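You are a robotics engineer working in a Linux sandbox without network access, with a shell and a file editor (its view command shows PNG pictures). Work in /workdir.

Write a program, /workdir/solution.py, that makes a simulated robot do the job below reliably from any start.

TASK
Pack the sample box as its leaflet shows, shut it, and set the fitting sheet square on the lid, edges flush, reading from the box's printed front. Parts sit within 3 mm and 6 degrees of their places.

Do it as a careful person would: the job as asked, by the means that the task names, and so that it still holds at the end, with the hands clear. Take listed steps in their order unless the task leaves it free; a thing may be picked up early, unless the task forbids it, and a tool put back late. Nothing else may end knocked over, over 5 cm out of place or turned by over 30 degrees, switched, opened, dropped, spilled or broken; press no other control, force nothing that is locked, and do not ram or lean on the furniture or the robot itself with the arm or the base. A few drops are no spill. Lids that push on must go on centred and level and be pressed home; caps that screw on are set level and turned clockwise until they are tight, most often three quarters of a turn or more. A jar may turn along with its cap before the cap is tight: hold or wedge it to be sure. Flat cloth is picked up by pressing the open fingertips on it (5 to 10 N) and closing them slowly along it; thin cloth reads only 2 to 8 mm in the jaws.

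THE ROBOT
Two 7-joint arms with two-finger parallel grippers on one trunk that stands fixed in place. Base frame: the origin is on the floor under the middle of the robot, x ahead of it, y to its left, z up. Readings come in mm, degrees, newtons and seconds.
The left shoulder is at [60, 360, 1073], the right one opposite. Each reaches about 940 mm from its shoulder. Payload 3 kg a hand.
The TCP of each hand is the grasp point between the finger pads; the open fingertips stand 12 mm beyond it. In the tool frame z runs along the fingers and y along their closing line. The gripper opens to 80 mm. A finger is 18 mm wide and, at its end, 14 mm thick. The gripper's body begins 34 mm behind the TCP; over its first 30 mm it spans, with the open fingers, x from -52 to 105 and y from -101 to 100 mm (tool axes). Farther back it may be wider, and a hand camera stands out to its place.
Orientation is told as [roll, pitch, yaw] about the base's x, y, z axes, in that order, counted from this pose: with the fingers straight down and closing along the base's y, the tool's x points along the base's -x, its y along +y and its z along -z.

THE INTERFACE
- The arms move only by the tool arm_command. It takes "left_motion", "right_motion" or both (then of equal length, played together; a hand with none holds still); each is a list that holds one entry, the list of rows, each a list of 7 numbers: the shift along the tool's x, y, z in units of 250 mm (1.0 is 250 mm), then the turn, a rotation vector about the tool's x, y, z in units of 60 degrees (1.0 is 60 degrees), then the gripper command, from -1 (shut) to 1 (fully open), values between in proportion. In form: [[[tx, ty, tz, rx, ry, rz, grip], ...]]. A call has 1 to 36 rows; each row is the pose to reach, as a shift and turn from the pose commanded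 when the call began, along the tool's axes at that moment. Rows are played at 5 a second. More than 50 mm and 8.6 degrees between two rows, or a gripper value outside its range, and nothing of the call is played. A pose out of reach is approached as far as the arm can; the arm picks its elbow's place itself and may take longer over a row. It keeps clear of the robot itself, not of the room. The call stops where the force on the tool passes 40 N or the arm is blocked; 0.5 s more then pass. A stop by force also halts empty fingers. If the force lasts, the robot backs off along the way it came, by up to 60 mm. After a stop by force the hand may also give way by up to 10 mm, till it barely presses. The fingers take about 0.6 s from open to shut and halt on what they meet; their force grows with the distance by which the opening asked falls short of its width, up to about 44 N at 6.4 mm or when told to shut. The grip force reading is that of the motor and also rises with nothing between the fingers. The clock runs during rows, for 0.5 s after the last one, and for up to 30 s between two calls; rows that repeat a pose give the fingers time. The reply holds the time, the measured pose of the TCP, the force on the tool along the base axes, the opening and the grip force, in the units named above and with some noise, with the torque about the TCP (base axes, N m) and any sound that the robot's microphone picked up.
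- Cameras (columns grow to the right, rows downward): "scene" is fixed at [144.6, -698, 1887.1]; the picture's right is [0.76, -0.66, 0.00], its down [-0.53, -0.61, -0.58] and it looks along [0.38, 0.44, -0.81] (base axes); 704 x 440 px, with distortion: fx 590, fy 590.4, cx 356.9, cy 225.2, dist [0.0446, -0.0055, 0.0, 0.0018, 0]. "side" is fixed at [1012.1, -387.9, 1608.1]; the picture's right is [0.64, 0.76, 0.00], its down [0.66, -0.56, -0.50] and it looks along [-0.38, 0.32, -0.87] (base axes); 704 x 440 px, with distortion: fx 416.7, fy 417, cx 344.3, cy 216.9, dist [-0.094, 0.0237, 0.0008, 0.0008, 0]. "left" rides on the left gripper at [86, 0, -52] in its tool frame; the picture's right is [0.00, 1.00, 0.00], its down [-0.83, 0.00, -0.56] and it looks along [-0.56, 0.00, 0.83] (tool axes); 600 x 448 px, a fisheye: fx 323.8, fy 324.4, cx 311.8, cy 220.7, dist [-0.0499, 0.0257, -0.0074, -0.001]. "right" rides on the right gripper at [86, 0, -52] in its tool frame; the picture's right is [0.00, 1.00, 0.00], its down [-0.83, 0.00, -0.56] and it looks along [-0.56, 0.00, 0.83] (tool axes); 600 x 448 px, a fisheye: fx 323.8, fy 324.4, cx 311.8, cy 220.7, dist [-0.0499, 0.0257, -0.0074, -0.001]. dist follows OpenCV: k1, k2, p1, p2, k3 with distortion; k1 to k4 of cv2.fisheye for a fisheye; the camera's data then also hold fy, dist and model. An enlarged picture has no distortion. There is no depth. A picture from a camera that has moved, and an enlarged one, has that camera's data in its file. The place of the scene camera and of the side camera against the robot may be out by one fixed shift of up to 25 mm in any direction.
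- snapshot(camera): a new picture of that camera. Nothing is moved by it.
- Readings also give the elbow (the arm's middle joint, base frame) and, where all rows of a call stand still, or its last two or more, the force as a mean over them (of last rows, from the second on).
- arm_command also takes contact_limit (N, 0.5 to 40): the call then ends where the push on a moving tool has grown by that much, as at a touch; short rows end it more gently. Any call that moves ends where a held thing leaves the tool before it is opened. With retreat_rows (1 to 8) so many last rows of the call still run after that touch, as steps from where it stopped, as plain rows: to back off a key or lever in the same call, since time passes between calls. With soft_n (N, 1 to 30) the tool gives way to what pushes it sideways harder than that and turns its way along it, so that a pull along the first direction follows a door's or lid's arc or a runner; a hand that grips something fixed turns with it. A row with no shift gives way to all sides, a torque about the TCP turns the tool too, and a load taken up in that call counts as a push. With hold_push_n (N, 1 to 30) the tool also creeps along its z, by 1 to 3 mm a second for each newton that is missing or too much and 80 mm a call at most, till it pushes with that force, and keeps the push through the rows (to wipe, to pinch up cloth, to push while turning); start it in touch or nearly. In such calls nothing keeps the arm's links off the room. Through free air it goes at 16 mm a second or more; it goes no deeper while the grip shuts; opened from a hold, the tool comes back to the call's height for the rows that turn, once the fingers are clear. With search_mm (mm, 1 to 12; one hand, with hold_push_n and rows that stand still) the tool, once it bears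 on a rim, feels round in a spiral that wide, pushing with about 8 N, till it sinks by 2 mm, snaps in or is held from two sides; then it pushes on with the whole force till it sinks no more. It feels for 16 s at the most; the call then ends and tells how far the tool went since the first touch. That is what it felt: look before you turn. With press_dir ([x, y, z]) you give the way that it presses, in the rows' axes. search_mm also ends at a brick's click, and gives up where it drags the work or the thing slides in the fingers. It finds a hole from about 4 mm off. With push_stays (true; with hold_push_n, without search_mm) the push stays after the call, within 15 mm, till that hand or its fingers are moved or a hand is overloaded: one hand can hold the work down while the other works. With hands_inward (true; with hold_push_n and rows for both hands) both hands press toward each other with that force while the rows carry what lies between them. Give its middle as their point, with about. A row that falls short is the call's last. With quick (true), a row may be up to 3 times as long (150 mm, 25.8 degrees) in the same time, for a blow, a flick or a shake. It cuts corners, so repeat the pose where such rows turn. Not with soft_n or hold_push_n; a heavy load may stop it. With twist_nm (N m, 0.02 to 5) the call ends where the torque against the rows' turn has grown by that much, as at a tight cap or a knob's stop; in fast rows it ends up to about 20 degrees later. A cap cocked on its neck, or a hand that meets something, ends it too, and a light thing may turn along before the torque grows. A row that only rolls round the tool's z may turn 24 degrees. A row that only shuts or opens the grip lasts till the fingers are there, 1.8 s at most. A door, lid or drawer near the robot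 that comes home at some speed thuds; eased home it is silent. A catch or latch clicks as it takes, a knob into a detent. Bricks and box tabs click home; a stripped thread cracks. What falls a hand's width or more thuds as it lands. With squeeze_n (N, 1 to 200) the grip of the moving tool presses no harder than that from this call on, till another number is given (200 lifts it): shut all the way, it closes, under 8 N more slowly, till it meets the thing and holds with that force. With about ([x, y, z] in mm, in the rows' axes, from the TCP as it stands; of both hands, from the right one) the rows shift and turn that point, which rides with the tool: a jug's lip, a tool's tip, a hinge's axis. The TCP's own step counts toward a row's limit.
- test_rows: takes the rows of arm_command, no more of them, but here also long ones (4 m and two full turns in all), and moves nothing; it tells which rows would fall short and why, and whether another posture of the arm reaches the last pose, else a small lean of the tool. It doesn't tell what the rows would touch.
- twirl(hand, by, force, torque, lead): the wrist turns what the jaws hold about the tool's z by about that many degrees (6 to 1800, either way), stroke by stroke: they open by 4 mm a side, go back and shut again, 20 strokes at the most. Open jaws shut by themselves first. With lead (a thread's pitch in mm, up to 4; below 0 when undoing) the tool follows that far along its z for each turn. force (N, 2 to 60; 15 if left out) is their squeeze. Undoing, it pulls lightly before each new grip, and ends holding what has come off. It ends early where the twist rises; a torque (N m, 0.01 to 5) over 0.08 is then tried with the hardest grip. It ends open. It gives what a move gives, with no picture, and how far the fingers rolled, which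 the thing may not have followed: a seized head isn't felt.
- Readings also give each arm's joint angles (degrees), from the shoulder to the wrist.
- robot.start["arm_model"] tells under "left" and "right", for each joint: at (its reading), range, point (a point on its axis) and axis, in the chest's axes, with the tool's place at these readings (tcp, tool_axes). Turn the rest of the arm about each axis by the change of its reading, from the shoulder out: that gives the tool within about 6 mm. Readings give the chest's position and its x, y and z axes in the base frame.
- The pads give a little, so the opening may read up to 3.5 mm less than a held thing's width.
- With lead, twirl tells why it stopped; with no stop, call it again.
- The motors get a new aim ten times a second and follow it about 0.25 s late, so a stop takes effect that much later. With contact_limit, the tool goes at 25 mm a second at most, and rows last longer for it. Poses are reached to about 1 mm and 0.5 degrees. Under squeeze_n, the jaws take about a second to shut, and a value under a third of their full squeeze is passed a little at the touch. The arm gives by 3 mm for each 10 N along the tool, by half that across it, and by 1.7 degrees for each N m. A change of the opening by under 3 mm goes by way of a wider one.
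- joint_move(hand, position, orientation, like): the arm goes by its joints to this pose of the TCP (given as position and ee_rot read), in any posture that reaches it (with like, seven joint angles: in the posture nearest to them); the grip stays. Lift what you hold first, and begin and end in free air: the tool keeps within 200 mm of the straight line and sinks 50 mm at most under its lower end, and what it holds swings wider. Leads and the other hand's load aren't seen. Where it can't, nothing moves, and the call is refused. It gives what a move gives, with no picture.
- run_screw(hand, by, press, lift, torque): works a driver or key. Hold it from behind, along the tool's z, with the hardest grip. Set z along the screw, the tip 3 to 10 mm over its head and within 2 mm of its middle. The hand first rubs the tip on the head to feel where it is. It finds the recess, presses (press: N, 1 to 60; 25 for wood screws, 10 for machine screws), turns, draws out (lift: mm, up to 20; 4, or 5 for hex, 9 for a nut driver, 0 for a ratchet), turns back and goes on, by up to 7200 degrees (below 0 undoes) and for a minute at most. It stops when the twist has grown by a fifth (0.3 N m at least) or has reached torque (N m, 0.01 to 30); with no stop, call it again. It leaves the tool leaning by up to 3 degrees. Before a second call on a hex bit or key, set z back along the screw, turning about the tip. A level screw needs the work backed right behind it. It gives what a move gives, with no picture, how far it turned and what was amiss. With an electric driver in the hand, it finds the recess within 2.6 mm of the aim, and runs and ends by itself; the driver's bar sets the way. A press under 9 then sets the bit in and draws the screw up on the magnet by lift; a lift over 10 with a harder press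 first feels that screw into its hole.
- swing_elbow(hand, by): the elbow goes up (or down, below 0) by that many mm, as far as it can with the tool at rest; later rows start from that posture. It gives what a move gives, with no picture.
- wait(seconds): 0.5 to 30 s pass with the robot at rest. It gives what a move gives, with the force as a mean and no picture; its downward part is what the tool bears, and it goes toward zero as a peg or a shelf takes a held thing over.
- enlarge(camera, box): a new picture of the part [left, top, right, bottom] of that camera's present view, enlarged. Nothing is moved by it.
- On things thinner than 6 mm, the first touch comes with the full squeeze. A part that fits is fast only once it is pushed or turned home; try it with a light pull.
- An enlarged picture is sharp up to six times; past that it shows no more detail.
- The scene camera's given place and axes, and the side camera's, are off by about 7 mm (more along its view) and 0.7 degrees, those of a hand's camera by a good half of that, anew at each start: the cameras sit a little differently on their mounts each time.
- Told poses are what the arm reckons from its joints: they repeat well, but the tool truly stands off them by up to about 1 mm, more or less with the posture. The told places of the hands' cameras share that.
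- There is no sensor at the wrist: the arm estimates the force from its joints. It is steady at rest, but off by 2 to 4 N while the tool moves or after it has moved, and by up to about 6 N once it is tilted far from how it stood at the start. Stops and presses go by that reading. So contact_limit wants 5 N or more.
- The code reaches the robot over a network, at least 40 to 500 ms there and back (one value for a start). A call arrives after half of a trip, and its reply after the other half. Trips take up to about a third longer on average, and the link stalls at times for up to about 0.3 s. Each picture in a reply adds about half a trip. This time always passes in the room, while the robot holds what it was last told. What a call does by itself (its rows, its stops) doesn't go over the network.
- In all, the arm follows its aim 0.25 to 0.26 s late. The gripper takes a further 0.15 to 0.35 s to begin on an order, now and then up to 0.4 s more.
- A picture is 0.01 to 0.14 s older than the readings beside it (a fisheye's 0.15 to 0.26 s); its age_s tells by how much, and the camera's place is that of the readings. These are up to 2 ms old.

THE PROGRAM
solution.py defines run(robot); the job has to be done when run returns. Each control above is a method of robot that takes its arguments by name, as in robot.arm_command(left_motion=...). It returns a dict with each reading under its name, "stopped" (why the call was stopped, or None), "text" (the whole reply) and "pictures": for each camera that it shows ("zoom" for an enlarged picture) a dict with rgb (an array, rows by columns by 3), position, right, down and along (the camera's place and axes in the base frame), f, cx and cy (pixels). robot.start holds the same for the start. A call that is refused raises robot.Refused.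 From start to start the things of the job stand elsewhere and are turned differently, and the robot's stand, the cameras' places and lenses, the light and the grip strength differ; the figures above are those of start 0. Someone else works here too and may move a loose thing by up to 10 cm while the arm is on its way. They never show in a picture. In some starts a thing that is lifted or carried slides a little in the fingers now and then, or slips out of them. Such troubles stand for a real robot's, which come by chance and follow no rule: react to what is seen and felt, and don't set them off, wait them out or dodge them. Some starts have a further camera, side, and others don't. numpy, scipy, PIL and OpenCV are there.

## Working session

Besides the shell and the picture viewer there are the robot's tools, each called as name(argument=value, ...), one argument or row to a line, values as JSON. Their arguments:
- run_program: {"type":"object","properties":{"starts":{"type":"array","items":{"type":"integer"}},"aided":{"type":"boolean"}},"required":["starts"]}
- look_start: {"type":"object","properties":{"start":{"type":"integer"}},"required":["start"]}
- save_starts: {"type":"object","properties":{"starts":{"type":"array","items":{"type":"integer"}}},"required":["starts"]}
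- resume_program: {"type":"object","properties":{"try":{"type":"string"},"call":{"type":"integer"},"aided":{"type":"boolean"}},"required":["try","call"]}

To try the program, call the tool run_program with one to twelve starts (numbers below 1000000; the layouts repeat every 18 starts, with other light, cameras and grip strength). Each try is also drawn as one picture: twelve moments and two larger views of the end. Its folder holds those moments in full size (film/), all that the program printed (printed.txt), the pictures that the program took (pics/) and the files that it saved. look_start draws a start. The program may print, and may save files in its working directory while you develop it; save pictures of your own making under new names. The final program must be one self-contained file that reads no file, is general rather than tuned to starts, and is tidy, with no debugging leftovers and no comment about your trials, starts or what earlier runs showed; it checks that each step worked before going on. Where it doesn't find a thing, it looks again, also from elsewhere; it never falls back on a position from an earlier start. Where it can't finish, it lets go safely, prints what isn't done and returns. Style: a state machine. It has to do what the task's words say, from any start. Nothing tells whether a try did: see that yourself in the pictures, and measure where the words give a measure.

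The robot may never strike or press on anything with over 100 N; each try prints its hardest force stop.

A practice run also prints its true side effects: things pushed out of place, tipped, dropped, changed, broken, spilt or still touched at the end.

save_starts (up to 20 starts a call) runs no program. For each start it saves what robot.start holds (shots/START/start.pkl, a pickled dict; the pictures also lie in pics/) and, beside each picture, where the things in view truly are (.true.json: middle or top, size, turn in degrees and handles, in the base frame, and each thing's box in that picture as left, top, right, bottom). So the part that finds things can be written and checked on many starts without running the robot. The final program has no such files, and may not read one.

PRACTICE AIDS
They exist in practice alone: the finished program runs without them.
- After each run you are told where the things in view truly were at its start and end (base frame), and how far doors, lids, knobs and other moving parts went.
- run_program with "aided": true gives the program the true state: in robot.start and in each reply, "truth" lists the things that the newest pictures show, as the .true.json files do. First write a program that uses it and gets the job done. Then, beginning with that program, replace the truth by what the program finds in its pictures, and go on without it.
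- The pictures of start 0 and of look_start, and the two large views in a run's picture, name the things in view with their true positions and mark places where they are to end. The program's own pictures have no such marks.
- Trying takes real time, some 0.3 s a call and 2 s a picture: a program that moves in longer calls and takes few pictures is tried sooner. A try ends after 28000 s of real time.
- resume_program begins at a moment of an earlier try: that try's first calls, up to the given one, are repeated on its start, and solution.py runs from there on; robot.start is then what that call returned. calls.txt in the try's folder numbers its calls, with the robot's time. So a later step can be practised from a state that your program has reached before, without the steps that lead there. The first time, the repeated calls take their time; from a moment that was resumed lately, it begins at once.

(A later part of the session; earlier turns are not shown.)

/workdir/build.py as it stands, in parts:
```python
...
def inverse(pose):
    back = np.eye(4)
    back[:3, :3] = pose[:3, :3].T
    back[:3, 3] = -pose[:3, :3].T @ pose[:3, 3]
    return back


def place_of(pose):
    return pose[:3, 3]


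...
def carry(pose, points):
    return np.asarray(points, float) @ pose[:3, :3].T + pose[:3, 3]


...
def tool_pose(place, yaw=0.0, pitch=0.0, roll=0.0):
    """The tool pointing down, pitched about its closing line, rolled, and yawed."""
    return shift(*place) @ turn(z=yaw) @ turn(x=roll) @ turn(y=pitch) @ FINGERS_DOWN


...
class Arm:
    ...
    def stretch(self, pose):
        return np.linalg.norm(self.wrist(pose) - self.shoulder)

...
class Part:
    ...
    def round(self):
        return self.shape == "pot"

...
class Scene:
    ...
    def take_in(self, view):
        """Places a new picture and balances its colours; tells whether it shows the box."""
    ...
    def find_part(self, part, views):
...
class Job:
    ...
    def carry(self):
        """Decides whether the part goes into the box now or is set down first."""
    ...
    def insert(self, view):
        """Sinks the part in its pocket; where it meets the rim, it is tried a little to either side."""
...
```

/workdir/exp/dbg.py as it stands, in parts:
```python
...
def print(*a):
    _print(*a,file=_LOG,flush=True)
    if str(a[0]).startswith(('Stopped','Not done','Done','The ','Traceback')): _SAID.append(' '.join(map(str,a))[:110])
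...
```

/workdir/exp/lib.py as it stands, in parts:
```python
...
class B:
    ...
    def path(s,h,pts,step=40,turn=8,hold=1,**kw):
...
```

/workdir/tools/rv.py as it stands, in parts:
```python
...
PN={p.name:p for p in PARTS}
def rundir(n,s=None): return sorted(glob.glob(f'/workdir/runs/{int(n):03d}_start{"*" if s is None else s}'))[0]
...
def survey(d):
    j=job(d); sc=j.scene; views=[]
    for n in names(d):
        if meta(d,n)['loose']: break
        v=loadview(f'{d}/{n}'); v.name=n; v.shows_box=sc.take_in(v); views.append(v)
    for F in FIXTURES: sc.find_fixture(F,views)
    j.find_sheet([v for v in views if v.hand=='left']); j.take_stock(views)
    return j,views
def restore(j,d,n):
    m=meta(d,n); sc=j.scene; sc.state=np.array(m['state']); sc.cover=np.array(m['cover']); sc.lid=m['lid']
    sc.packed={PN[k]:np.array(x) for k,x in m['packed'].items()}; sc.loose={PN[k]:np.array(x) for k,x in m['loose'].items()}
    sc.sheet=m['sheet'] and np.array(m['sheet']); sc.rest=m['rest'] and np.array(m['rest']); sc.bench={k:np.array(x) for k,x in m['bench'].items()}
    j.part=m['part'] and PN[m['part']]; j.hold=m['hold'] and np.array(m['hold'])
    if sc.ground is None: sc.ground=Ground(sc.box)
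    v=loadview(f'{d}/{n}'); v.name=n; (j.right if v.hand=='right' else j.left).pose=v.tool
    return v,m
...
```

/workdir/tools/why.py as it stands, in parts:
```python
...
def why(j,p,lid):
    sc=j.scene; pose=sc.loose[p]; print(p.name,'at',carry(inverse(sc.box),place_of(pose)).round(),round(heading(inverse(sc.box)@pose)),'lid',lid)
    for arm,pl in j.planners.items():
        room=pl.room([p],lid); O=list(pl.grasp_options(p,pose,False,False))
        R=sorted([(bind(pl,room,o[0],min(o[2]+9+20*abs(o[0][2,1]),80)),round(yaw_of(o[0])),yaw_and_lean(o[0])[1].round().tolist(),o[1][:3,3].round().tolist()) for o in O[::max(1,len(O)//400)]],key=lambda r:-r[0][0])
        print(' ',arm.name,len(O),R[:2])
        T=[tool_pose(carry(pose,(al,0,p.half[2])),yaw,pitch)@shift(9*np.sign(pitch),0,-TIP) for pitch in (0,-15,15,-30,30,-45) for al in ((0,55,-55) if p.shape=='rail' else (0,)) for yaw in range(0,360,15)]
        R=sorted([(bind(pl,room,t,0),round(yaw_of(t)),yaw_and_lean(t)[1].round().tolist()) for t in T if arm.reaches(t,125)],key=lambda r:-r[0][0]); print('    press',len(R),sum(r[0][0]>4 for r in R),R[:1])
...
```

View /tmp/a.png

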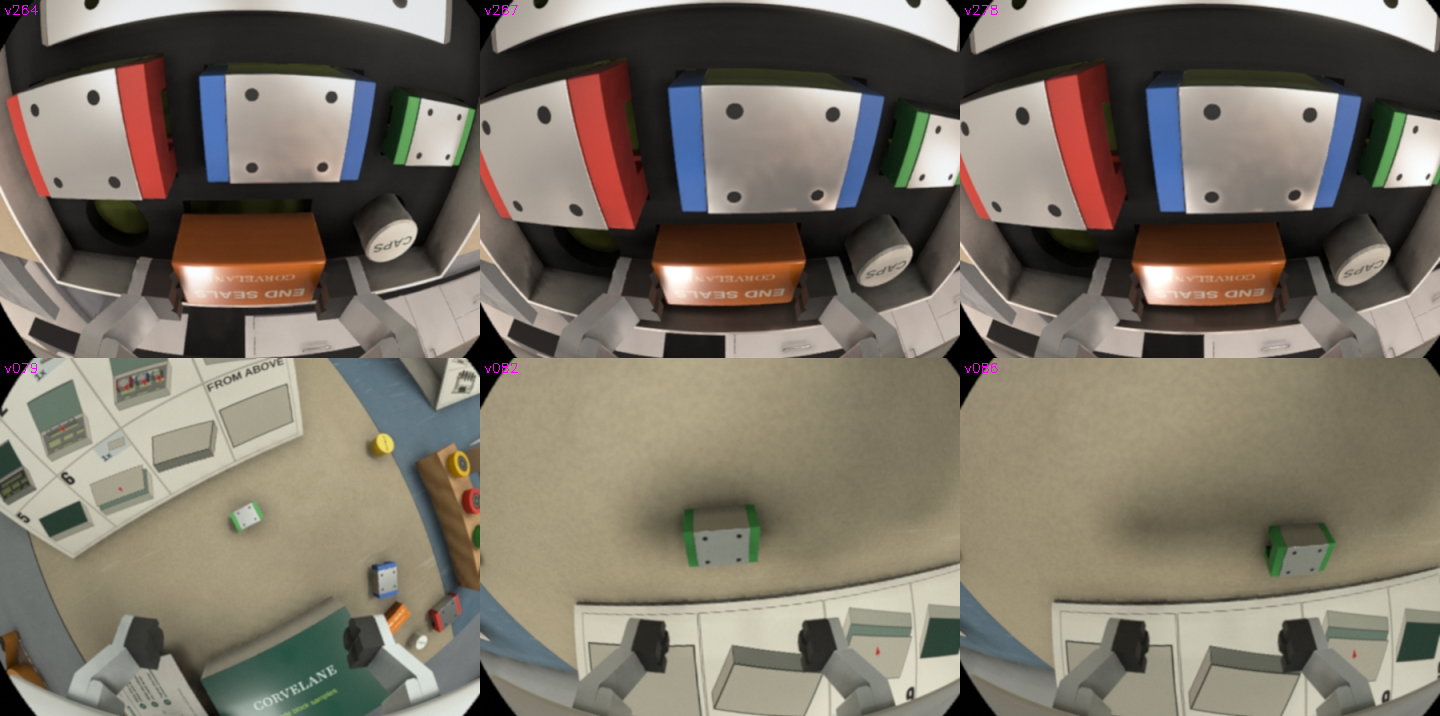

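```bash
cd /workdir; cat src/10_base.py
```

```text
"""Pack the sample box as its leaflet shows, shut it and square the fitting sheet on its lid.

Lengths are in mm and angles in degrees. Poses are 4 x 4 matrices. The box's frame lies on the
table under the middle of the box, with x toward the hinge and y to the left of someone who faces
the printed front.
"""
from collections import Counter
from dataclasses import dataclass
from functools import lru_cache
from itertools import product

import cv2
import numpy as np
from scipy import ndimage
from scipy.linalg import block_diag
from scipy.spatial.transform import Rotation

HANDS = ("right", "left")
UP = np.array([0.0, 0.0, 1.0])


class Trouble(Exception):
    """A step that cannot be finished."""


# ---------------------------------------------------------------- geometry

def shift(x=0.0, y=0.0, z=0.0):
    pose = np.eye(4)
    pose[:3, 3] = x, y, z
    return pose


def turn(x=0.0, y=0.0, z=0.0):
    """The rotation with this rotation vector."""
    pose = np.eye(4)
    pose[:3, :3] = cv2.Rodrigues(np.radians([x, y, z], dtype=float))[0]
    return pose


def inverse(pose):
    back = np.eye(4)
    back[:3, :3] = pose[:3, :3].T
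    back[:3, 3] = -pose[:3, :3].T @ pose[:3, 3]
    return back


def place_of(pose):
    return pose[:3, 3]


def turn_of(pose):
    only = pose.copy()
    only[:3, 3] = 0
    return only


def rotvec(pose):
    return Rotation.from_matrix(pose[:3, :3]).as_rotvec(degrees=True)


def carry(pose, points):
    return np.asarray(points, float) @ pose[:3, :3].T + pose[:3, 3]


def nudge(step):
    """The small motion with these three shifts and three turns."""
    return shift(*step[:3]) @ turn(*step[3:6])


def gap(a, b):
    """The distance and the angle between two poses."""
    between = inverse(a) @ b
    return np.linalg.norm(place_of(between)), np.linalg.norm(rotvec(between))


def heading(pose):
    return np.degrees(np.arctan2(pose[1, 0], pose[0, 0]))


def tilt(pose):
    return np.degrees(np.arccos(np.clip(pose[2, 2], -1, 1)))


def levelled(pose):
    return shift(*place_of(pose)) @ turn(z=heading(pose))


def wrap(angle, period=360.0):
    return (angle + period / 2) % period - period / 2


def unit(vectors):
    return vectors / np.maximum(np.linalg.norm(vectors, axis=-1, keepdims=True), 1e-9)


def sin(angle):
    return np.sin(np.radians(angle))


def cos(angle):
    return np.cos(np.radians(angle))


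def cuboid(pose, x, y, z):
    """A cuboid, as its middle's pose and its half sizes, from its spans in the given frame."""
    spans = np.array([x, y, z], float)
    return pose @ shift(*spans.mean(1)), np.abs(spans[:, 1] - spans[:, 0]) / 2


def screened(eye, points, cuboids):
    """Which points have one of the cuboids between them and the eye."""
    rays = points.reshape(-1, 3) - eye
    ways, hidden = unit(rays), np.zeros(len(rays), bool)
    for pose, half in cuboids:
        toward = place_of(pose) - eye
        tangent = toward @ toward - half @ half
        near = ways @ toward > (np.sqrt(tangent) if tangent > 0 else -np.inf)
        start, way = -toward @ pose[:3, :3], rays[near] @ pose[:3, :3] + 1e-9
        low, high = (-half - start) / way, (half - start) / way
        enter, leave = np.minimum(low, high).max(1), np.maximum(low, high).min(1)
        hidden[near] |= (enter < leave) & (enter < 1) & (leave > 0)
    return hidden.reshape(points.shape[:-1])


# ---------------------------------------------------------------- the arms

FINGERS_DOWN = np.diag([-1.0, 1.0, -1.0, 1.0])
TIP, FINGER_WIDTH = 12.0, 18.0
FULL_OPENING, WIDEST_GRASP = 80.0, 66.0
WRIST_BACK, WRIST_ASIDE = 207.0, 88.0
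EASY_REACH, LONGEST_REACH = 690.0, 715.0
ROWS_A_CALL = 36


def tool_pose(place, yaw=0.0, pitch=0.0, roll=0.0):
    """The tool pointing down, pitched about its closing line, rolled, and yawed."""
    return shift(*place) @ turn(z=yaw) @ turn(x=roll) @ turn(y=pitch) @ FINGERS_DOWN


def yaw_of(pose):
    """How far the tool is turned about the upright, whichever way it leans."""
    return np.degrees(np.arctan2(-pose[1, 0] - pose[0, 1], pose[1, 1] - pose[0, 0]))


def yaw_and_lean(pose):
    """Splits the tool's turn into a yaw and the lean that is left in the yawed frame."""
    yaw = yaw_of(pose)
    return yaw, rotvec(turn(z=-yaw) @ pose @ FINGERS_DOWN)


class Arm:
    """One arm: its readings, its reach and its moves."""

    def __init__(self, robot, name):
        self.robot, self.name = robot, name
        self.side = 1 if name == "left" else -1
        self.read(robot.start)
        self.jaws = self.opening
        self.shoulder = np.add(robot.start["chest position"], robot.start["arm_model"][name]["point"][0])
        self.mount = inverse(self.pose) @ camera_pose(robot.start["pictures"][name])

    def read(self, reply):
        pose = shift(*reply[self.name + "_position"])
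        pose[:3, :3] = Rotation.from_euler("xyz", reply[self.name + "_ee_rot"], degrees=True).as_matrix()
        self.pose = pose @ FINGERS_DOWN
        self.opening, self.elbow = reply[self.name + "_gripper_width"], np.array(reply[self.name + "_elbow"])
        self.stopped = reply.get("stopped")

    def picture(self):
        picture = self.robot.snapshot(camera=self.name)["pictures"][self.name]
        self.pose = camera_pose(picture) @ inverse(self.mount)
        return View(picture, self.name, self.pose, self.opening)

    def wrist(self, pose):
        """Where the wrist's middle lies when it faces the shoulder."""
        axis = pose[:3, 2]
        hub = place_of(pose) - WRIST_BACK * axis
        inward = self.shoulder - hub
        return hub + WRIST_ASIDE * unit(inward - axis * (inward @ axis))

    def stretch(self, pose):
        return np.linalg.norm(self.wrist(pose) - self.shoulder)

    def middle_yaw(self, pose):
        """The tool's yaw at this place with the last joint in the middle of its range."""
        out = self.wrist(pose) - self.shoulder
        return np.degrees(np.arctan2(out[1], out[0])) - 45 * self.side

    def wind(self, pose):
        """About how far the last joint stands from the middle of its range."""
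        return wrap(yaw_of(pose) - self.middle_yaw(pose))

    def bend(self, pose):
        """How far to the left of the arm's own bearing a level hand points."""
        out, ahead = place_of(pose) - WRIST_BACK * pose[:3, 2] - self.shoulder, pose[:3, 2]
        return np.degrees(np.arctan2(np.cross(out, ahead)[2], out[:2] @ ahead[:2]))

    def reaches(self, pose, wind=145.0):
        return self.stretch(pose) < LONGEST_REACH and abs(self.wind(pose)) < wind

    def drawn_in(self, pose, *like):
        """The pose, brought toward the shoulder until it is in easy reach, or no farther off than those like it."""
        limit = max([EASY_REACH] + [self.stretch(other) for other in like])
        while self.stretch(pose) > limit + 0.1:
            pose = shift(*(self.stretch(pose) - limit) * unit(self.shoulder - self.wrist(pose)) * [1, 1, 0]) @ pose
        return pose

    def viewpoint(self, eye, yaw, slant):
        """The tool's pose with its camera at this place, or as near as the arm gets, looking down at this slant."""
        pose = tool_pose((0, 0, 0), yaw, tilt(self.mount) - slant)
        return self.drawn_in(shift(*(eye - carry(pose, place_of(self.mount)))) @ pose)

    def line(self, start, end, step=45.0, swing=8.0):
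        """Poses along a straight way; the yaw goes round the side that the last joint allows."""
        yaws = [self.middle_yaw(pose) + self.wind(pose) for pose in (start, end)]
        leans = [yaw_and_lean(pose)[1] for pose in (start, end)]
        if abs(wrap(yaws[1] - yaws[0])) < 25 or np.linalg.norm(leans, axis=1).max() > 58:
            yaws[1] = yaws[0] + wrap(yaws[1] - yaws[0])
        angle = np.hypot(yaws[1] - yaws[0], 1.3 * np.linalg.norm(leans[1] - leans[0]))
        count = int(max(gap(start, end)[0] / step, angle / swing)) + 1

        def between(share):
            place, yaw, lean = (first + (last - first) * share for first, last in ((place_of(start), place_of(end)), yaws, leans))
            pose = shift(*place) @ turn(z=yaw) @ turn(*lean) @ FINGERS_DOWN
            return self.drawn_in(pose, start, end) if angle > 25 else pose
        return [between(share) for share in np.arange(1, count + 1) / count]

    def way(self, stops, step=45.0, swing=8.0, dwell=0):
        """Poses through all the stops, resting at each corner for so many rows."""
        poses, last = [], self.pose
        for stop in stops:
            poses += poses[-1:] * dwell + self.line(last, stop, step, swing)
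            last = stop
        return poses

    def rows(self, poses, jaws):
        back = inverse(self.pose)
        return [[*(place_of(back @ pose) / 250).tolist(), *(rotvec(back @ pose) / 60).tolist(),
                 float(np.clip(width / 40 - 1, -1, 1))] for pose, width in zip(poses, jaws)]

    def command(self, rows, **options):
        self.read(self.robot.arm_command(**{self.name + "_motion": [rows]}, **options))
        return not self.stopped

    def play(self, poses, jaws=None, **options):
        """Runs through the poses; tells whether the tool got to the last one."""
        steps = list(zip(poses, np.broadcast_to(self.jaws if jaws is None else jaws, len(poses))))
        steps.append(steps[-1])
        while steps:
            batch = []
            while steps and len(batch) < ROWS_A_CALL:
                pose, self.jaws = steps[0]
                way = self.line(batch[-1][0] if batch else self.pose, pose, 49.0, 8.4)
                batch.append(steps.pop(0) if len(way) == 1 else (way[0], self.jaws))
            if not self.command(self.rows(*zip(*batch)), **options) or gap(self.pose, batch[-1][0])[0] > 150:
                return False
        distance, angle = gap(self.pose, poses[-1])
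        return distance < 6 and angle < 3

    def move(self, *stops, jaws=None, step=45.0, swing=7.5, **options):
        return self.play(self.way(stops, step, swing, dwell=1), jaws, **options)

    def settle(self, pose, within=0.3, angle=0.15):
        """Takes up what a move has left over."""
        for _ in range(3):
            distance, off = gap(self.pose, pose)
            if distance < within and off < angle or not self.move(pose):
                return

    def grip(self, width, **options):
        self.jaws = width
        return self.command([[0.0] * 6 + [float(np.clip(width / 40 - 1, -1, 1))]] * 2, **options)

    def can_follow(self, stops):
        """Asks the robot whether the arm can go through these poses from where it is."""
        poses = self.way(stops, 400.0, 40.0)[:ROWS_A_CALL]
        try:
            reply = self.robot.test_rows(**{self.name + "_motion": [self.rows(poses, [self.jaws] * len(poses))]})
        except self.robot.Refused:
            return False
        return "fall short" not in reply["text"]

    def take_posture(self, pose, joints):
        """Goes to a pose in free air, in the posture nearest to these joint angles."""
        orientation = Rotation.from_matrix((pose @ FINGERS_DOWN)[:3, :3]).as_euler("xyz", degrees=True)
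        try:
            self.read(self.robot.joint_move(hand=self.name, position=place_of(pose).tolist(), orientation=orientation.tolist(), like=joints))
        except self.robot.Refused:
            self.move(pose)

    def raise_elbow(self):
        """Brings the elbow back over the line from the shoulder to the wrist, where the plans expect it."""
        if abs(unit(np.cross(UP, self.wrist(self.pose) - self.shoulder)) @ (self.elbow - self.shoulder)) > 70:
            self.read(self.robot.swing_elbow(hand=self.name, by=300))

    def rest(self, seconds=0.5):
        self.read(self.robot.wait(seconds=seconds))
```

```bash
cd /workdir; cat src/20_things.py
```

```text
# ---------------------------------------------------------------- the things

TABLE = 730.0
BOX_DEPTH, BOX_WIDTH, BOX_HEIGHT, WALL = 152.0, 214.0, 58.0, 3.0
FOAM_TOP, POCKET_FLOOR, POCKET_PLAY, SEAT = 34.0, 25.0, 1.0, 24.3
LID_THICKNESS, LID_LIP = 2.5, 20.0
LID_TOP = BOX_HEIGHT + LID_THICKNESS
LID_OPEN, LID_AJAR = 150.0, 22.0
SHEET_LENGTH, SHEET_WIDTH, SHEET_THICKNESS = 210.0, 148.0, 1.0
REST_SIZE = 145.0, 85.0, 35.0
LEAFLET_LEAN = 20.0
RACK_HEADS = {"blue": -93, "green": -31, "red": 31, "yellow": 93}

ANY, DARKER, LIGHTER = np.zeros(3), -unit(np.ones(3)), unit(np.ones(3))
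LESS_OLIVE = unit(np.array([-0.7, -1.0, 0.2]))


def edge(points, along, across, tint=ANY):
    """Edge samples: a point, the edge's way, the way across it and how the colour changes that way."""
    return np.stack(np.broadcast_arrays(points, along, across, tint), 1).astype(float)


def stroke(start, end, across, tint=ANY, spacing=3.0):
    start, end = np.array(start, float), np.array(end, float)
    length = np.linalg.norm(end - start)
    count = int(np.clip(length / spacing, 3, 24))
    inset = min(2.5, length / 5) / length
    return edge(start + np.outer(np.linspace(inset, 1 - inset, count), end - start), unit(end - start), across, tint)


def rectangle(x, y, z, half_x, half_y, tint=ANY, spacing=3.0):
    corners = np.array([[1, -1, 0], [1, 1, 0], [-1, 1, 0], [-1, -1, 0]])
    points = corners * [half_x, half_y, 0] + [x, y, z]
    return np.concatenate([stroke(points[i - 1], points[i], (corners[i - 1] + corners[i]) / 2, tint, spacing)
                           for i in range(4)])


def circle(x, y, z, radius, count, tint=ANY):
    angles = np.arange(count) * 360.0 / count
    out = np.stack([cos(angles), sin(angles), 0 * angles], 1)
    return edge(out * radius + [x, y, z], np.cross([0, 0, 1], out), out, tint)


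def facing(edges, eye):
    """How far the upright face under each sample is turned to the eye, as a cosine."""
    return (unit(eye - edges[:, 0]) * edges[:, 2]).sum(1)


def cuboid_edges(half, eye):
    """The outline and the creases of a cuboid; a crease beside a face seen edge-on is left out."""
    found = []
    for along in range(3):
        for signs in ((1, 1), (1, -1), (-1, 1), (-1, -1)):
            normals = np.delete(np.eye(3), along, 0) * np.array(signs)[:, None]
            middle, reach = normals.sum(0) * half, np.eye(3)[along] * half
            low, high = sorted(normals @ unit(eye - middle))
            if low < 0 < high or low > 0.1:
                found.append(stroke(middle - reach, middle + reach, normals.sum(0)))
    return found


def block_edges(half, eye):
    """A show block's steel body and its two end caps, which are a little lower and narrower."""
    x, y, z = half
    body, drop = 0.72 * x + 0.15, 0.45
    caps = np.concatenate(cuboid_edges(half - [0, 0.4, drop], eye + [0, 0, drop]))
    caps[:, 0, 2] -= drop
    found = [caps[(np.abs(caps[:, 0, 0]) > body) | (caps[:, 0, 2] < 0)]]
    return found + [rectangle(0, 0, z, body, y - 0.15)] * int(eye[2] > z)


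def pack_edges(half, eye):
    """The pack is a carton, a shade smaller than its nominal size."""
    return cuboid_edges(half - [0.35, 0.35, 0.2], eye)


def pot_edges(half, eye):
    """A pot's lid and, below it, the body, which is a little narrower and bevelled at its foot."""
    lid, foot = circle(0, 0, half[2], half[0] - 0.2, 40), circle(0, 0, 3.0 - half[2], half[0] - 0.55, 24)
    return [lid, foot[facing(foot, eye) > 0.15]]


def rail_edges(half, eye):
    """The rail's flat top, the chamfers that lead up to it, and its foot."""
    x, y, z = half
    found = [rectangle(0, 0, z, x - 5.1, y)]
    for side in (1, -1):
        if side * eye[0] > 0:
            found.append(stroke((side * x, 2 - y, z - 2.5), (side * x, y - 2, z - 2.5), (side, 0, 0), spacing=2.0))
        if side * unit(eye)[1] > 0.25:
            found.append(stroke((5 - x, side * y, -z), (x - 5, side * y, -z), (0, side, 0), spacing=8.0))
    return found


def patch(x, y, half_x, half_y):
    return (np.abs(x) <= half_x) & (np.abs(y) <= half_y)


@dataclass(frozen=True)
class Part:
    """A part to pack. Its frame lies in its middle, with x along it and z up.

    depth is how far the fingertips reach down its sides on the way into the box, squeeze how hard they hold.
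    """
    name: str
    shape: str
    colour: str
    size: tuple
    pocket: tuple
    depth: float
    squeeze: float
    cap: float = 0.0
    holes: tuple = ()
    bore: float = 0.0

    @property
    def half(self):
        return np.array(self.size) / 2

    @property
    def round(self):
        return self.shape == "pot"

    @property
    def rests(self):
        """The ways in which it can lie, upright first."""
        return [turn(), turn(x=180), turn(y=90)] + [turn(y=-90), turn(x=90), turn(x=-90)] * (not self.round)

    def turns(self, pose):
        """How many quarter turns between the jaws it takes to set it upright."""
        up = pose[2, :3]
        axis = np.abs(up).argmax()
        if axis == 2:
            return 0 if up[2] > 0 else 2
        return 1 if self.size[1 - axis] <= WIDEST_GRASP else 2

    def grounded(self, attitude):
        """Its pose in this attitude with its lowest point at height 0."""
        up = attitude[2, :3]
        return shift(z=np.abs([np.hypot(*up[:2]), 0, up[2]] if self.round else up) @ self.half) @ attitude

    def seat(self, above=0.0):
        """Its place in the box's frame."""
        return shift(*self.pocket, SEAT + self.half[2] + above) @ turn(z=90)

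    def outline(self, eye):
        z = self.half[2]
        found = {"pot": pot_edges, "rail": rail_edges, "block": block_edges, "pack": pack_edges}[self.shape](self.half, eye)
        if eye[2] > z:
            found += [circle(*hole, z, self.bore / 2, 8, LIGHTER) for hole in self.holes]
        return np.concatenate(found)

    def pattern(self, x, y):
        """For each of its colours, where that shows from above and where it must not."""
        half_x, half_y, _ = self.half
        beyond = np.hypot(x, y) - half_x if self.round else np.maximum(np.abs(x) - half_x, np.abs(y) - half_y)
        body, around = beyond < -0.5, (beyond > 2) & (beyond < 9)
        if not self.cap:
            return {self.colour: (body, around)}
        middle = body & (np.abs(x) < half_x - self.cap)
        return {self.colour: (body & ~middle, middle | around), "steel": (middle, around)}

    def spots(self):
        """Points on its top, in the holes and on either side of them."""
        return np.array([(x + aside, y, self.half[2]) for x, y in self.holes for aside in (-1.5 * self.bore, 0, 1.5 * self.bore)])

    def painted(self):
        """Points on its top that have its own colour."""
        x, y, z = self.half
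        top = plane(np.eye(4), (-x, x), (-y, y), z, 1.5)
        return top[self.pattern(top[..., 0], top[..., 1])[self.colour][0]]


def show_block(name, colour, size, pocket, depth):
    length, width, _ = size
    holes = tuple((0.22 * length * x, 0.33 * width * y) for x in (1, -1) for y in (1, -1))
    return Part(name, "block", colour, size, pocket, depth, 200, 0.14 * length, holes, 0.1 * width)


PARTS = (
    Part("rail", "rail", "steel", (140, 20, 20), (46, 0), 8, 200, holes=((-44.8, 0), (0, 0), (44.8, 0)), bore=5.6),
    show_block("small block", "green", (38, 26, 20), (0, -72), 10),
    show_block("medium block", "blue", (50, 34, 23), (0, -13), 8),
    show_block("large block", "red", (62, 44, 26), (0, 58), 9),
    Part("white pot", "pot", "white", (26, 26, 26), (-47, -62), 12, 25),
    Part("orange pack", "pack", "orange", (50, 28, 24), (-49, 0), 11, 25),
    Part("yellow pot", "pot", "yellow", (32, 32, 28), (-47, 62), 11, 25),
)


def lid_frame(angle):
    """The lid's frame in the box's: x runs from the hinge to the free edge, z out of the inner face."""
    return shift(BOX_DEPTH / 2, 0, BOX_HEIGHT) @ turn(y=angle - 180)


def lid_cuboids(box, angle):
    lid, across = box @ lid_frame(angle), (-BOX_WIDTH / 2, BOX_WIDTH / 2)
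    return [cuboid(lid, (0, BOX_DEPTH), across, (-LID_THICKNESS, 0)),
            cuboid(lid, (BOX_DEPTH - 7, BOX_DEPTH - 3), np.multiply(across, 0.95), (0, LID_LIP))]


def lid_outline(eye):
    """The lid's free edges, in its own frame."""
    x, y = BOX_DEPTH, BOX_WIDTH / 2
    near = 0.0 if eye[2] > 0 else -LID_THICKNESS
    far = -LID_THICKNESS - near
    found = []
    for start, end, out in (((0, y), (x, y), (0, 1)), ((0, -y), (x, -y), (0, -1)), ((x, -y), (x, y), (1, 0))):
        z = far if (eye[:2] - start) @ out > 0 else near
        found.append(stroke((*start, z), (*end, z), (*out, 0), LIGHTER))
    return np.concatenate(found)


def shut_box_outline(eye):
    """The edges where the shut lid ends against the white walls or the bench, and the walls' feet."""
    top, seam, foot = (rectangle(0, 0, z, BOX_DEPTH / 2, BOX_WIDTH / 2, tint)
                       for z, tint in ((LID_TOP, LIGHTER), (BOX_HEIGHT, LIGHTER), (0, ANY)))
    return np.concatenate([top[facing(top, eye) <= 0], seam[facing(seam, eye) > 0], foot[facing(foot, eye) > 0.15]])


def sheet_outline(_):
    return rectangle(0, 0, 0, SHEET_LENGTH / 2, SHEET_WIDTH / 2, DARKER)


def plain_pattern(colour, half_x, half_y):
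    def pattern(x, y):
        return {colour: (patch(x, y, half_x, half_y), patch(x, y, half_x + 14, half_y + 14) & ~patch(x, y, half_x + 3, half_y + 3))}
    return pattern


def box_cuboids(box, shrink=0.0):
    """The four walls and the foam."""
    x, y, up = BOX_DEPTH / 2 - shrink, BOX_WIDTH / 2 - shrink, (0, BOX_HEIGHT - shrink)
    wall = WALL - 2 * shrink
    return [cuboid(box, (-x, x), (-y, y), (0, FOAM_TOP - shrink))] + [
        solid for side in (1, -1) for solid in (cuboid(box, (side * x, side * (x - wall)), (-y, y), up),
                                                cuboid(box, (-x, x), (side * y, side * (y - wall)), up))]


def box_outline(eye, empty):
    """The clear edges of the open box, given the parts whose pockets are empty."""
    x, y, found = BOX_DEPTH / 2, BOX_WIDTH / 2, []
    for part in empty:
        along, across, _ = part.half + POCKET_PLAY
        top, floor = (circle(*part.pocket, z, across, 24, LESS_OLIVE) if part.round else
                      rectangle(*part.pocket, z, across, along, LESS_OLIVE, 4.5) for z in (FOAM_TOP, POCKET_FLOOR))
        found += [top[facing(top, eye) > 0.02], floor[facing(floor, eye) < -0.02]]
    foam = rectangle(0, 0, FOAM_TOP, x - WALL, y - WALL, LIGHTER)
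    inner = rectangle(0, 0, BOX_HEIGHT, x - WALL, y - WALL, LIGHTER)
    outer = rectangle(0, 0, BOX_HEIGHT, x, y, DARKER)
    return np.concatenate(found + [foam[facing(foam, eye) < -0.05], inner[facing(inner, eye) > 0.03],
                                   outer[facing(outer, eye) < -0.03]])


def box_pattern(x, y):
    pockets = np.any([patch(x - part.pocket[0], y - part.pocket[1], *part.half[1::-1]) for part in PARTS], 0)
    inside, whole = (patch(x, y, BOX_DEPTH / 2 + more, BOX_WIDTH / 2 + more) for more in (-WALL, 15))
    return {"black": (inside & ~pockets, pockets | whole & ~inside)}


@dataclass(frozen=True)
class Fixture:
    """A thing that stands beside the work.

    Its pattern of colours, so wide, lies at this height somewhere in the zone; within its surroundings
    nothing but its cuboids stands on the bench.
    """
    pattern: callable
    radius: float
    height: float
    zone: tuple
    outline: callable
    cuboids: callable
    surroundings: tuple


def rack_pattern(x, y):
    rings = {colour: np.abs(np.hypot(x - at, y) - 16) < 3.5 for colour, at in RACK_HEADS.items()}
    return {colour: (ring, np.abs(np.hypot(x - RACK_HEADS[colour], y) - 16) > 8) for colour, ring in rings.items()}


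def rack_outline(eye):
    top = rectangle(0, 0, 66, 125, 27, spacing=6.0)
    return np.concatenate([top[facing(top, eye) > 0]] + [circle(at, 0, 86, 20, 20) for at in RACK_HEADS.values()])


def rack_cuboids(pose):
    """The wooden block, the tool heads in it, and the posts of the dock behind it."""
    return [cuboid(pose, (-125, 125), (-27, 27), (0, 66)), cuboid(pose, (-110, 110), (-19, 19), (0, 86)),
            cuboid(pose, (-125, 150), (-190, -60), (0, 92))]


def leaflet_pattern(x, y):
    paper, around = patch(x - 14, y, 12, 205), patch(x, y, 26, 245) & ~patch(x - 30, y, 34, 222)
    return {"steel": (paper, around), "bench": (around, paper)}


def leaflet_outline(_):
    sides = [stroke((0, side * 210, 0), (100 * sin(LEAFLET_LEAN), side * 210, 100 * cos(LEAFLET_LEAN)), (0, side, 0), DARKER)
             for side in (1, -1)]
    return np.concatenate(sides + [stroke((0, y, 0), (0, y + 140, 0), (-1, 0, 0), DARKER) for y in (-210, -70, 70)])


def leaflet_cuboids(pose):
    return [cuboid(pose @ turn(y=LEAFLET_LEAN), (-3, 150), (-212, 212), (0, 283))]


FIXTURES = (Fixture(rack_pattern, 130, 86, ((-260, 400), (-640, -200)), rack_outline, rack_cuboids, ((-190, 175), (-190, 90))),
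            Fixture(leaflet_pattern, 250, 0, ((100, 480), (-460, 460)), leaflet_outline, leaflet_cuboids, ((-90, 190), (-300, 300))))


def finger_cuboids(tool, opening):
    steps = ((9, 0, 14, -8, TIP), (10, 5, 20, -15, -5), (11, 10, 27, -38, -15))
    return [cuboid(tool, (-x, x), (side * (opening / 2 + inner), side * (opening / 2 + outer)), (back, front))
            for x, inner, outer, back, front in steps for side in (1, -1)]


def palm_cuboids(tool):
    """The gripper's body and the block on its back."""
    return [cuboid(tool, (-20, 20), (-94, 94), (-42, -34)), cuboid(tool, (-22, 22), (-101, 101), (-110, -41)),
            cuboid(tool, (-52, -22), (-18, 18), (-74, -37))]
```

```bash
cd /workdir; cat src/30_vision.py; cat tools/why.py
```

```text
# ---------------------------------------------------------------- pictures

GAMMA = 1.8
BENCH_COLOUR = np.array([170.0, 152.0, 128.0])
COLOURS = {  # hue, saturation and brightness in a picture that is balanced on the bench's colour
    "red": ((-12, 13), (0.33, 1), (70, 999)),
    "orange": ((15, 37), (0.38, 1), (190, 999)),
    "yellow": ((40, 61), (0.45, 1), (140, 999)),
    "green": ((85, 136), (0.2, 1), (70, 999)),
    "teal": ((105, 180), (0.12, 1), (35, 170)),
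    "blue": ((212, 236), (0.3, 1), (70, 999)),
    "white": ((-30, 330), (0, 0.15), (200, 999)),
    "steel": ((-30, 330), (0, 0.14), (90, 999)),
    "black": ((-30, 330), (0, 0.45), (0, 85)),
    "bench": ((24, 46), (0.16, 0.35), (95, 235)),
    "dull": ((-30, 330), (0, 0.35), (75, 200)),
}


def camera_pose(picture):
    pose = shift(*picture["position"])
    axes = np.array([picture["right"], picture["down"], picture["along"]], float).T
    pose[:3, :3] = Rotation.from_matrix(axes).as_matrix()
    return pose


class View:
    """One picture from a hand's camera, with the camera's place and the hand that was in the way."""

    def __init__(self, picture, hand, tool, opening):
        self.hand, self.tool, self.opening = hand, tool, opening
        self.told = self.pose = camera_pose(picture)
        self.mount = inverse(tool) @ self.told
        self.focus = np.array([picture["f"], picture.get("fy", picture["f"])])
        self.centre = np.array([picture["cx"], picture["cy"]])
        self.bend = picture["dist"] if picture.get("model") == "fisheye" else None
        self.light = cv2.GaussianBlur(np.asarray(picture["rgb"], np.float32) ** GAMMA, (0, 0), 0.6)
        self.rgb = self.light ** (1 / GAMMA)
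        self.hsv, self.shows_box = None, False
        self.blinds = [(pose, half + 2.0) for pose, half in finger_cuboids(tool, opening) + palm_cuboids(tool)]

    @property
    def eye(self):
        return place_of(self.pose)

    @property
    def true_tool(self):
        """Where the tool stands against the things in this picture."""
        return self.pose @ inverse(self.mount)

    def aim(self, pose):
        """The pose to ask of the arm, so that the tool gets to this pose among the things in the picture."""
        return self.tool @ inverse(self.true_tool) @ pose

    def lens(self, points):
        """The pixels of points given in the camera's frame."""
        aside = np.maximum(np.hypot(points[..., 0], points[..., 1]), 1e-9)
        angle = np.arctan2(aside, points[..., 2])
        if self.bend is None:
            radius = np.tan(np.minimum(angle, 1.4))
        else:
            angle = np.minimum(angle, 1.3)
            radius = angle * np.polyval([*self.bend[::-1], 1.0], angle ** 2)
        return points[..., :2] * (radius / aside)[..., None] * self.focus + self.centre

    def pixels(self, points):
        return self.lens(carry(inverse(self.pose), points))

    def framed(self, pixels, border=3):
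        inside = ((pixels >= border) & (pixels < np.array(self.rgb.shape[1::-1]) - 1 - border)).all(-1)
        return inside & (np.linalg.norm((pixels - self.centre) / self.focus, axis=-1) < 0.97)

    def sees(self, points, cuboids=()):
        return self.framed(self.pixels(points)) & ~screened(self.eye, points, self.blinds + list(cuboids))

    def sample(self, pixels, image=None):
        """Reads the picture, or a map of it, at a two-dimensional array of pixels."""
        return cv2.remap(self.rgb if image is None else image, pixels.astype(np.float32), None,
                         cv2.INTER_LINEAR, borderMode=cv2.BORDER_REPLICATE)

    def balance(self, bench):
        """Takes the light and the camera's cast out, given how the bench looks."""
        self.hsv = cv2.cvtColor((self.rgb * BENCH_COLOUR / bench).astype(np.float32), cv2.COLOR_RGB2HSV)
        self.hsv[..., 0] = (self.hsv[..., 0] + 30) % 360 - 30

    def shows(self, colour):
        low, high = np.array(COLOURS[colour]).T
        return ((self.hsv >= low) & (self.hsv <= high)).all(-1).astype(np.float32)

    def read_at(self, points, image, cuboids):
        """A map's values at those of the points that are in sight; nothing, if few are."""
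        seen = points[self.sees(points, cuboids)]
        return self.sample(self.pixels(seen)[None], image)[0] if len(seen) > 0.25 * len(points) else np.zeros(1)

    def share(self, colour, points, cuboids=()):
        return self.read_at(points, self.shows(colour), cuboids).mean()

    def ink(self, points, cuboids=()):
        """How much darker than the paper the print makes this stretch of it."""
        values = self.read_at(points, self.rgb[..., 0], cuboids) + 1.0
        return 1 - values.mean() / np.percentile(values, 80)

    def bare(self):
        """The wide, even, dull stretches of the picture: bench tops and floor."""
        smooth = cv2.GaussianBlur(self.rgb, (0, 0), 1.0)
        spread_near = cv2.morphologyEx(smooth, cv2.MORPH_GRADIENT, np.ones((3, 3))).max(-1)
        even = (self.shows("dull") + self.shows("bench") > 0) & (spread_near < 0.12 * smooth.max(-1))
        even = cv2.morphologyEx(even.astype(np.uint8), cv2.MORPH_OPEN, np.ones((5, 5)))
        _, labels, stats, _ = cv2.connectedComponentsWithStats(even, connectivity=4)
        return cv2.dilate(even * (stats[labels, cv2.CC_STAT_AREA] > 2500), np.ones((3, 3)))


def plane(frame, x_span, y_span, z, cell):
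    x, y = np.meshgrid(np.arange(*x_span, cell), np.arange(*y_span, cell), indexing="ij")
    return carry(frame, np.stack([x, y, np.full_like(x, z)], -1))


def search(views, pattern, radius, frame, spans, z, yaws, cuboids=(), cell=2.5, count=4):
    """The best places and yaws of a colour pattern in a level plane, as (score, pose), best first."""
    points = plane(frame, *spans, z, cell)
    steps = np.arange(-(radius // cell), radius // cell + 1) * cell
    x, y = np.meshgrid(steps, steps, indexing="ij")
    seen = [view.sees(points, cuboids) for view in views]
    pixels = [view.pixels(points) for view in views]
    maps = {colour: (sum(view.sample(at, view.shows(colour)) * clear for view, at, clear in zip(views, pixels, seen))
                     / np.maximum(sum(seen), 1)).astype(np.float32) for colour in pattern(x, y)}
    scores = []
    for yaw in yaws:
        turned = pattern(x * cos(yaw) + y * sin(yaw), y * cos(yaw) - x * sin(yaw))
        scores.append(np.mean([cv2.filter2D(maps[colour], -1, (wanted / wanted.sum() - banned / banned.sum()),
                                            borderType=cv2.BORDER_CONSTANT)
                               for colour, (wanted, banned) in turned.items()], 0))
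    best, best_yaw = np.max(scores, 0), np.asarray(yaws)[np.argmax(scores, 0)]
    found = []
    for _ in range(count):
        at = np.unravel_index(best.argmax(), best.shape)
        found.append((best[at], shift(*points[at]) @ turn_of(frame) @ turn(z=best_yaw[at])))
        best[np.linalg.norm(points - points[at], axis=-1) < 15] = -1
    return found


# ---------------------------------------------------------------- fitting outlines

@dataclass
class Fit:
    step: np.ndarray
    cover: np.ndarray
    samples: int = 0
    matched: int = 0
    score: float = 0.0
    surprise: float = 0.0

    @property
    def share(self):
        return self.matched / max(self.samples, 1)

    @property
    def merit(self):
        return self.score - self.surprise


def crossings(view, pixels, normals, tints, radius):
    """Where edges cross the normal through each pixel, and how clear they are, from 0 to 1."""
    steps = np.arange(-radius - 1, radius + 1.1, 0.5)
    line = pixels[:, None] + steps[:, None] * normals[:, None]
    aside = (normals[:, ::-1] * [1, -1])[:, None]
    light = sum(view.sample(line + way * aside, view.light) for way in (-1.0, 0.0, 1.0)) / 3

    def rising(profile):
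        change = profile[:, 2:] - profile[:, :-2]
        return np.where(tints.any(1)[:, None], (change * tints[:, None]).sum(-1), np.linalg.norm(change, axis=-1))

    rise, contrast = rising(light), rising(light ** (1 / GAMMA))
    before, here, after = rise[:, :-2], rise[:, 1:-1], rise[:, 2:]
    peaks = np.where((here > before) & (here >= after), np.maximum(contrast[:, 1:-1] - 3.0, 0), 0)
    places = steps[2:-2] + 0.25 * (before - after) / np.minimum(before - 2 * here + after, -1e-6)
    best = np.argsort(-peaks, axis=1)[:, :6]
    peaks, places = np.take_along_axis(peaks, best, 1), np.take_along_axis(places, best, 1)
    return np.where(peaks > 0, places, 0), peaks / (peaks + 5.0)


def observe(view, outline, relative, step, cover, cuboids):
    """How the outline's samples move with the step, and the edges that lie within their doubt."""
    seen = relative(view, step)
    edges = outline(place_of(inverse(seen)))
    edges = edges[view.sees(carry(view.pose @ seen, edges[:, 0]), cuboids)]
    if not len(edges):
        return np.zeros((0, len(step))), np.zeros((0, 6)), np.zeros((0, 6))
    pixels, along, across = (view.lens(carry(seen, edges[:, 0] + 0.1 * way)) for way in (0, edges[:, 1], edges[:, 2]))
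    normals = unit((along - pixels)[:, ::-1] * [1, -1])
    normals *= np.where(((across - pixels) * normals).sum(1) < 0, -1, 1)[:, None]
    slopes = np.stack([((view.lens(carry(relative(view, step + 0.01 * axis), edges[:, 0])) - pixels) * normals).sum(1)
                       for axis in np.eye(len(step))], 1) / 0.01
    doubt = np.sqrt(((slopes @ cover) * slopes).sum(1))
    radius = np.ceil(np.clip(3 * np.percentile(doubt, 80), 3, 60))
    return (slopes, *crossings(view, pixels, normals, edges[:, 3], radius))


def agreement(moves, places, clear, blur):
    return (clear * np.exp(-0.5 * ((moves[..., None] - places) / blur) ** 2)).max(-1)


def pull_in(change, slopes, places, clear, back, precision, blur):
    """Draws the outline onto the edges near it while the reach of each edge shrinks."""
    for width in np.geomspace(blur, 0.6, 8):
        pull = clear * np.exp(-0.5 * (((slopes @ change)[:, None] - places) / width) ** 2)
        pull /= (pull.sum(1, keepdims=True) + 0.25) * max(width, 1.2) ** 2
        firmness = precision + slopes.T @ (slopes * pull.sum(1)[:, None])
        change = np.linalg.solve(firmness, slopes.T @ (pull * places).sum(1) + precision @ back)
    return change, firmness


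def align(views, outline, relative, cover, cuboids=()):
    """Finds the step, within the doubt of this covariance, that lays an outline on the pictures' edges.

    relative(view, step) is the thing's pose in the camera's frame, outline(eye) its edges.
    """
    precision = np.linalg.inv(cover)
    fit = Fit(np.zeros(len(cover)), cover)
    for narrowing in (1.0, 0.2, 0.0):
        doubt = cover * narrowing ** 2
        slopes, places, clear = (np.concatenate(column) for column in zip(
            *(observe(view, outline, relative, fit.step, doubt, cuboids) for view in views)))
        if len(slopes) < 12:
            return Fit(np.zeros(len(cover)), cover)
        draws = np.random.default_rng(0).standard_normal((1 + int(2500 * narrowing), len(cover)))
        draws = 1.2 * narrowing * draws @ np.linalg.cholesky(cover).T
        draws[0] = 0
        few = slice(None, None, len(slopes) // 150 + 1)
        moves = draws @ slopes[few].T
        blur = max(1.0, moves.std() / 4)
        votes = agreement(moves, places[few], clear[few], blur).sum(1)
        trials = [pull_in(draws[i], slopes, places, clear, -fit.step, precision, blur) for i in np.argsort(-votes)[:6]]
        change, firmness = max(trials, key=lambda trial: agreement(slopes @ trial[0], places, clear, 0.8).sum()
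                               - 0.5 * (fit.step + trial[0]) @ precision @ (fit.step + trial[0]))
        hits = agreement(slopes @ change, places, clear, 0.8)
        step = fit.step + change
        fit = Fit(step, np.linalg.inv(firmness), len(hits), (hits > 0.25).sum(), hits.sum(), 0.5 * step @ precision @ step)
    return fit


def spread(*doubts):
    return np.diag(np.square(np.concatenate([np.ravel(doubt) for doubt in doubts])))
import sys; sys.path.insert(0,'/workdir/tools')
from pl import *
def bind(pl,room,tool,w):
    sp=arm_spheres(pl.arm,tool,w); P=sp[:,:3]
    local=P@room.back[:,:3,:3].transpose(0,2,1)+room.back[:,None,:3,3]; b=np.abs(local)-room.halves[:,None]
    D=np.vstack([np.linalg.norm(np.maximum(b,0),axis=-1)+np.minimum(b.max(-1),0),room.ground.distance(P)-3,P[:,2]-TABLE])-sp[:,3]
    o,i=np.unravel_index(D.argmin(),D.shape); nm=['foam','back','left','front','right','lid','lip']+[f'thing{i}/{len(D)-9}' for i in range(len(D)-9)]+['hull','table']
    return round(D.min(),1),nm[o],carry(inverse(tool),P[i]).round().tolist(),sp[i,3]
def why(j,p,lid):
    sc=j.scene; pose=sc.loose[p]; print(p.name,'at',carry(inverse(sc.box),place_of(pose)).round(),round(heading(inverse(sc.box)@pose)),'lid',lid)
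    for arm,pl in j.planners.items():
        room=pl.room([p],lid); O=list(pl.grasp_options(p,pose,False,False))
        R=sorted([(bind(pl,room,o[0],min(o[2]+9+20*abs(o[0][2,1]),80)),round(yaw_of(o[0])),yaw_and_lean(o[0])[1].round().tolist(),o[1][:3,3].round().tolist()) for o in O[::max(1,len(O)//400)]],key=lambda r:-r[0][0])
        print(' ',arm.name,len(O),R[:2])
        T=[tool_pose(carry(pose,(al,0,p.half[2])),yaw,pitch)@shift(9*np.sign(pitch),0,-TIP) for pitch in (0,-15,15,-30,30,-45) for al in ((0,55,-55) if p.shape=='rail' else (0,)) for yaw in range(0,360,15)]
        R=sorted([(bind(pl,room,t,0),round(yaw_of(t)),yaw_and_lean(t)[1].round().tolist()) for t in T if arm.reaches(t,125)],key=lambda r:-r[0][0]); print('    press',len(R),sum(r[0][0]>4 for r in R),R[:1])
if __name__=='__main__':
    np.set_printoptions(legacy='1.25')
    for a in sys.argv[1:]:
        s,k,lid=map(int,a.split(','))
        for _,j in scenes([s]):
            for p in PARTS[:k]: j.scene.packed[p]=p.seat(); j.scene.loose.pop(p,0)
            print('start',s,end=' '); why(j,PARTS[k],lid)
```

```bash
cd /workdir; cat > /tmp/w5.py <<'E'
import sys; sys.path.insert(0,'/workdir/tools')
from rv import *
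from why import why
np.set_printoptions(legacy='1.25')
d=rundir(27,5); j,views=survey(d); v,m=restore(j,d,'v102'); p=PN['small block']
j.scene.take_in(v); j.scene.find_part(p,[v])
print([ (carry(inverse(j.scene.box),place_of(f[0])).round(),f[1]) for f in j.scene.fixtures])
for lid in (150,22): why(j,p,lid)
print(j.right.shoulder, j.scene.loose[p][:3,3])
for pitch in (0,-8,-16,-24,-36,8,16,24,36):
    print(pitch,[round(j.right.stretch(tool_pose(j.scene.loose[p][:3,3]+[0,0,12],0,pitch,r))) for r in (-23,-10,0,10,23)])
E
python3 /tmp/w5.py; cat tools/pl.py
```

```text
[(array([  57., -374.,   33.]), array([125.,  27.,  33.])), (array([  57., -374.,   43.]), array([110.,  19.,  43.])), (array([  66., -500.,   46.]), array([137.5,  65. ,  46. ])), (array([432.,  19., 109.]), array([ 76.5, 212. , 141.5]))]
small block at [252.   5.  10.] 89 lid 150
  right 167 [((-20.3, 'lid', [-0.0, -0.0, -140.0], 47.0), 92, [-10.0, -16.0, -0.0], [2.0, 1.0, 9.0]), ((-21.8, 'lid', [0.0, -0.0, -140.0], 47.0), 63, [0.0, -24.0, 0.0], [6.0, 0.0, 14.0])]
    press 25 0 [((-9.5, 'lid', [-0.0, 0.0, -115.0], 38.0), 45, [0.0, -15.0, 0.0])]
  left 0 []
    press 0 0 []
small block at [252.   5.  10.] 89 lid 22
  right 167 [((-8.7, 'thing12/13', [-22.0, -101.0, -41.0], 1.5), 63, [0.0, -24.0, 0.0], [6.0, 0.0, 14.0]), ((-9.7, 'thing12/13', [-22.0, -101.0, -41.0], 1.5), 63, [0.0, -24.0, 0.0], [5.0, 0.0, 11.0])]
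    press 25 0 [((-1.1, 'thing0/13', [74.0, 141.0, -259.0], 51.0), 45, [0.0, -15.0, 0.0])]
  left 0 []
    press 0 0 []
[  60.2 -359.8 1073. ] [ 850.12 -103.39  739.55]
0 [781, 763, 751, 742, 734]
-8 [755, 738, 727, 719, 712]
-16 [732, 716, 707, 699, 693]
-24 [712, 698, 690, 683, 678]
-36 [688, 678, 673, 669, 667]
8 [808, 790, 778, 768, 760]
16 [836, 818, 806, 797, 789]
24 [865, 847, 836, 827, 819]
36 [907, 891, 881, 872, 865]
"""offline: first plan for each part in each dataset"""
import sys; sys.path.insert(0,'/workdir/tools')
from rv import *
import t8,functools
def scenes(only=None):
    done=set()
    for d in sorted(glob.glob('/workdir/runs/0[2-9][0-9]_start*'),reverse=True)+SETS:
        s=int(d.split('start')[1])%18
        if s in done or (only and s not in only): continue
        f=f'/tmp/scene_{os.path.basename(d)}.pkl'
        if '/009_' not in d and len(names(d))<11: continue
        done.add(s); j=job(d)
        if not os.path.exists(f):
            if '/009_' in d: k=t8.setup(d)[0]
            else:
                k,_=survey(d); T0={t['name']:t for n in names(d)[:10] for t in meta(d,n)['truth'] or []}
                for p in PARTS:
                    if p not in k.scene.loose and TN[p] in T0: k.scene.loose[p]=truepose(T0[TN[p]],p)
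            pickle.dump(k.scene.__dict__,open(f,'wb'))
        j.scene.__dict__.update(pickle.load(open(f,'rb')))
        for a in (j.right,j.left): a.can_follow=lambda *a:True
        yield s,j
def desc(j,p,g):
    if not g: return '-'
    y,l=yaw_and_lean(g.tool); adv=j.planner.advances(p,j.scene.loose[p],g.hold,g.span)
    sk=wrap(yaw_of(g.tool)-heading(j.scene.loose[p]),90)*(not p.round)
    return (f's{sk:.0f}' if abs(sk)>9 else 'D' if adv and abs(l[0])<1 and abs(g.hold[0,3])<8 else 'i')+(f'({l[0]:.0f},{l[1]:.0f})' if np.abs(l).max()>1 else '')+('t' if g.jaws-g.span<15.9 else '')
if __name__=='__main__':
  for s,j in sorted(scenes(list(map(int,sys.argv[1:])))):
    t=time.time(); out=[]; sc=j.scene
    for p in PARTS:
        if p not in sc.loose: out.append('?'); continue
        for q in j.planners.values(): q.verdicts.clear()
        r='NONE'
        for lid in (150,22):
            tc=j.tactic(p,lid)
            if tc:
                j.arm=tc[1]; r='L'*(lid<100)+'<'*(j.arm is j.left)+('drag' if tc[0]==j.drag else 'O:'+tc[2].name[:3] if tc[2] is not p else desc(j,p,j.planner.best_grasp(p,lid=lid))); break
        j.arm=j.right
        j.planner.verdicts.clear()
        easy=[o for o in j.planner.grasp_options(p,shift(600,-250,730+p.half[2])@turn(z=90*(p.shape!='pack')),True,True) if j.planner.advances(p,np.eye(4),o[1],o[2])]
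        out.append(r+('' if easy else '!NOPACK')); sc.packed[p]=p.seat(); del sc.loose[p]
    print(s,out,round(time.time()-t,1),flush=True)
```

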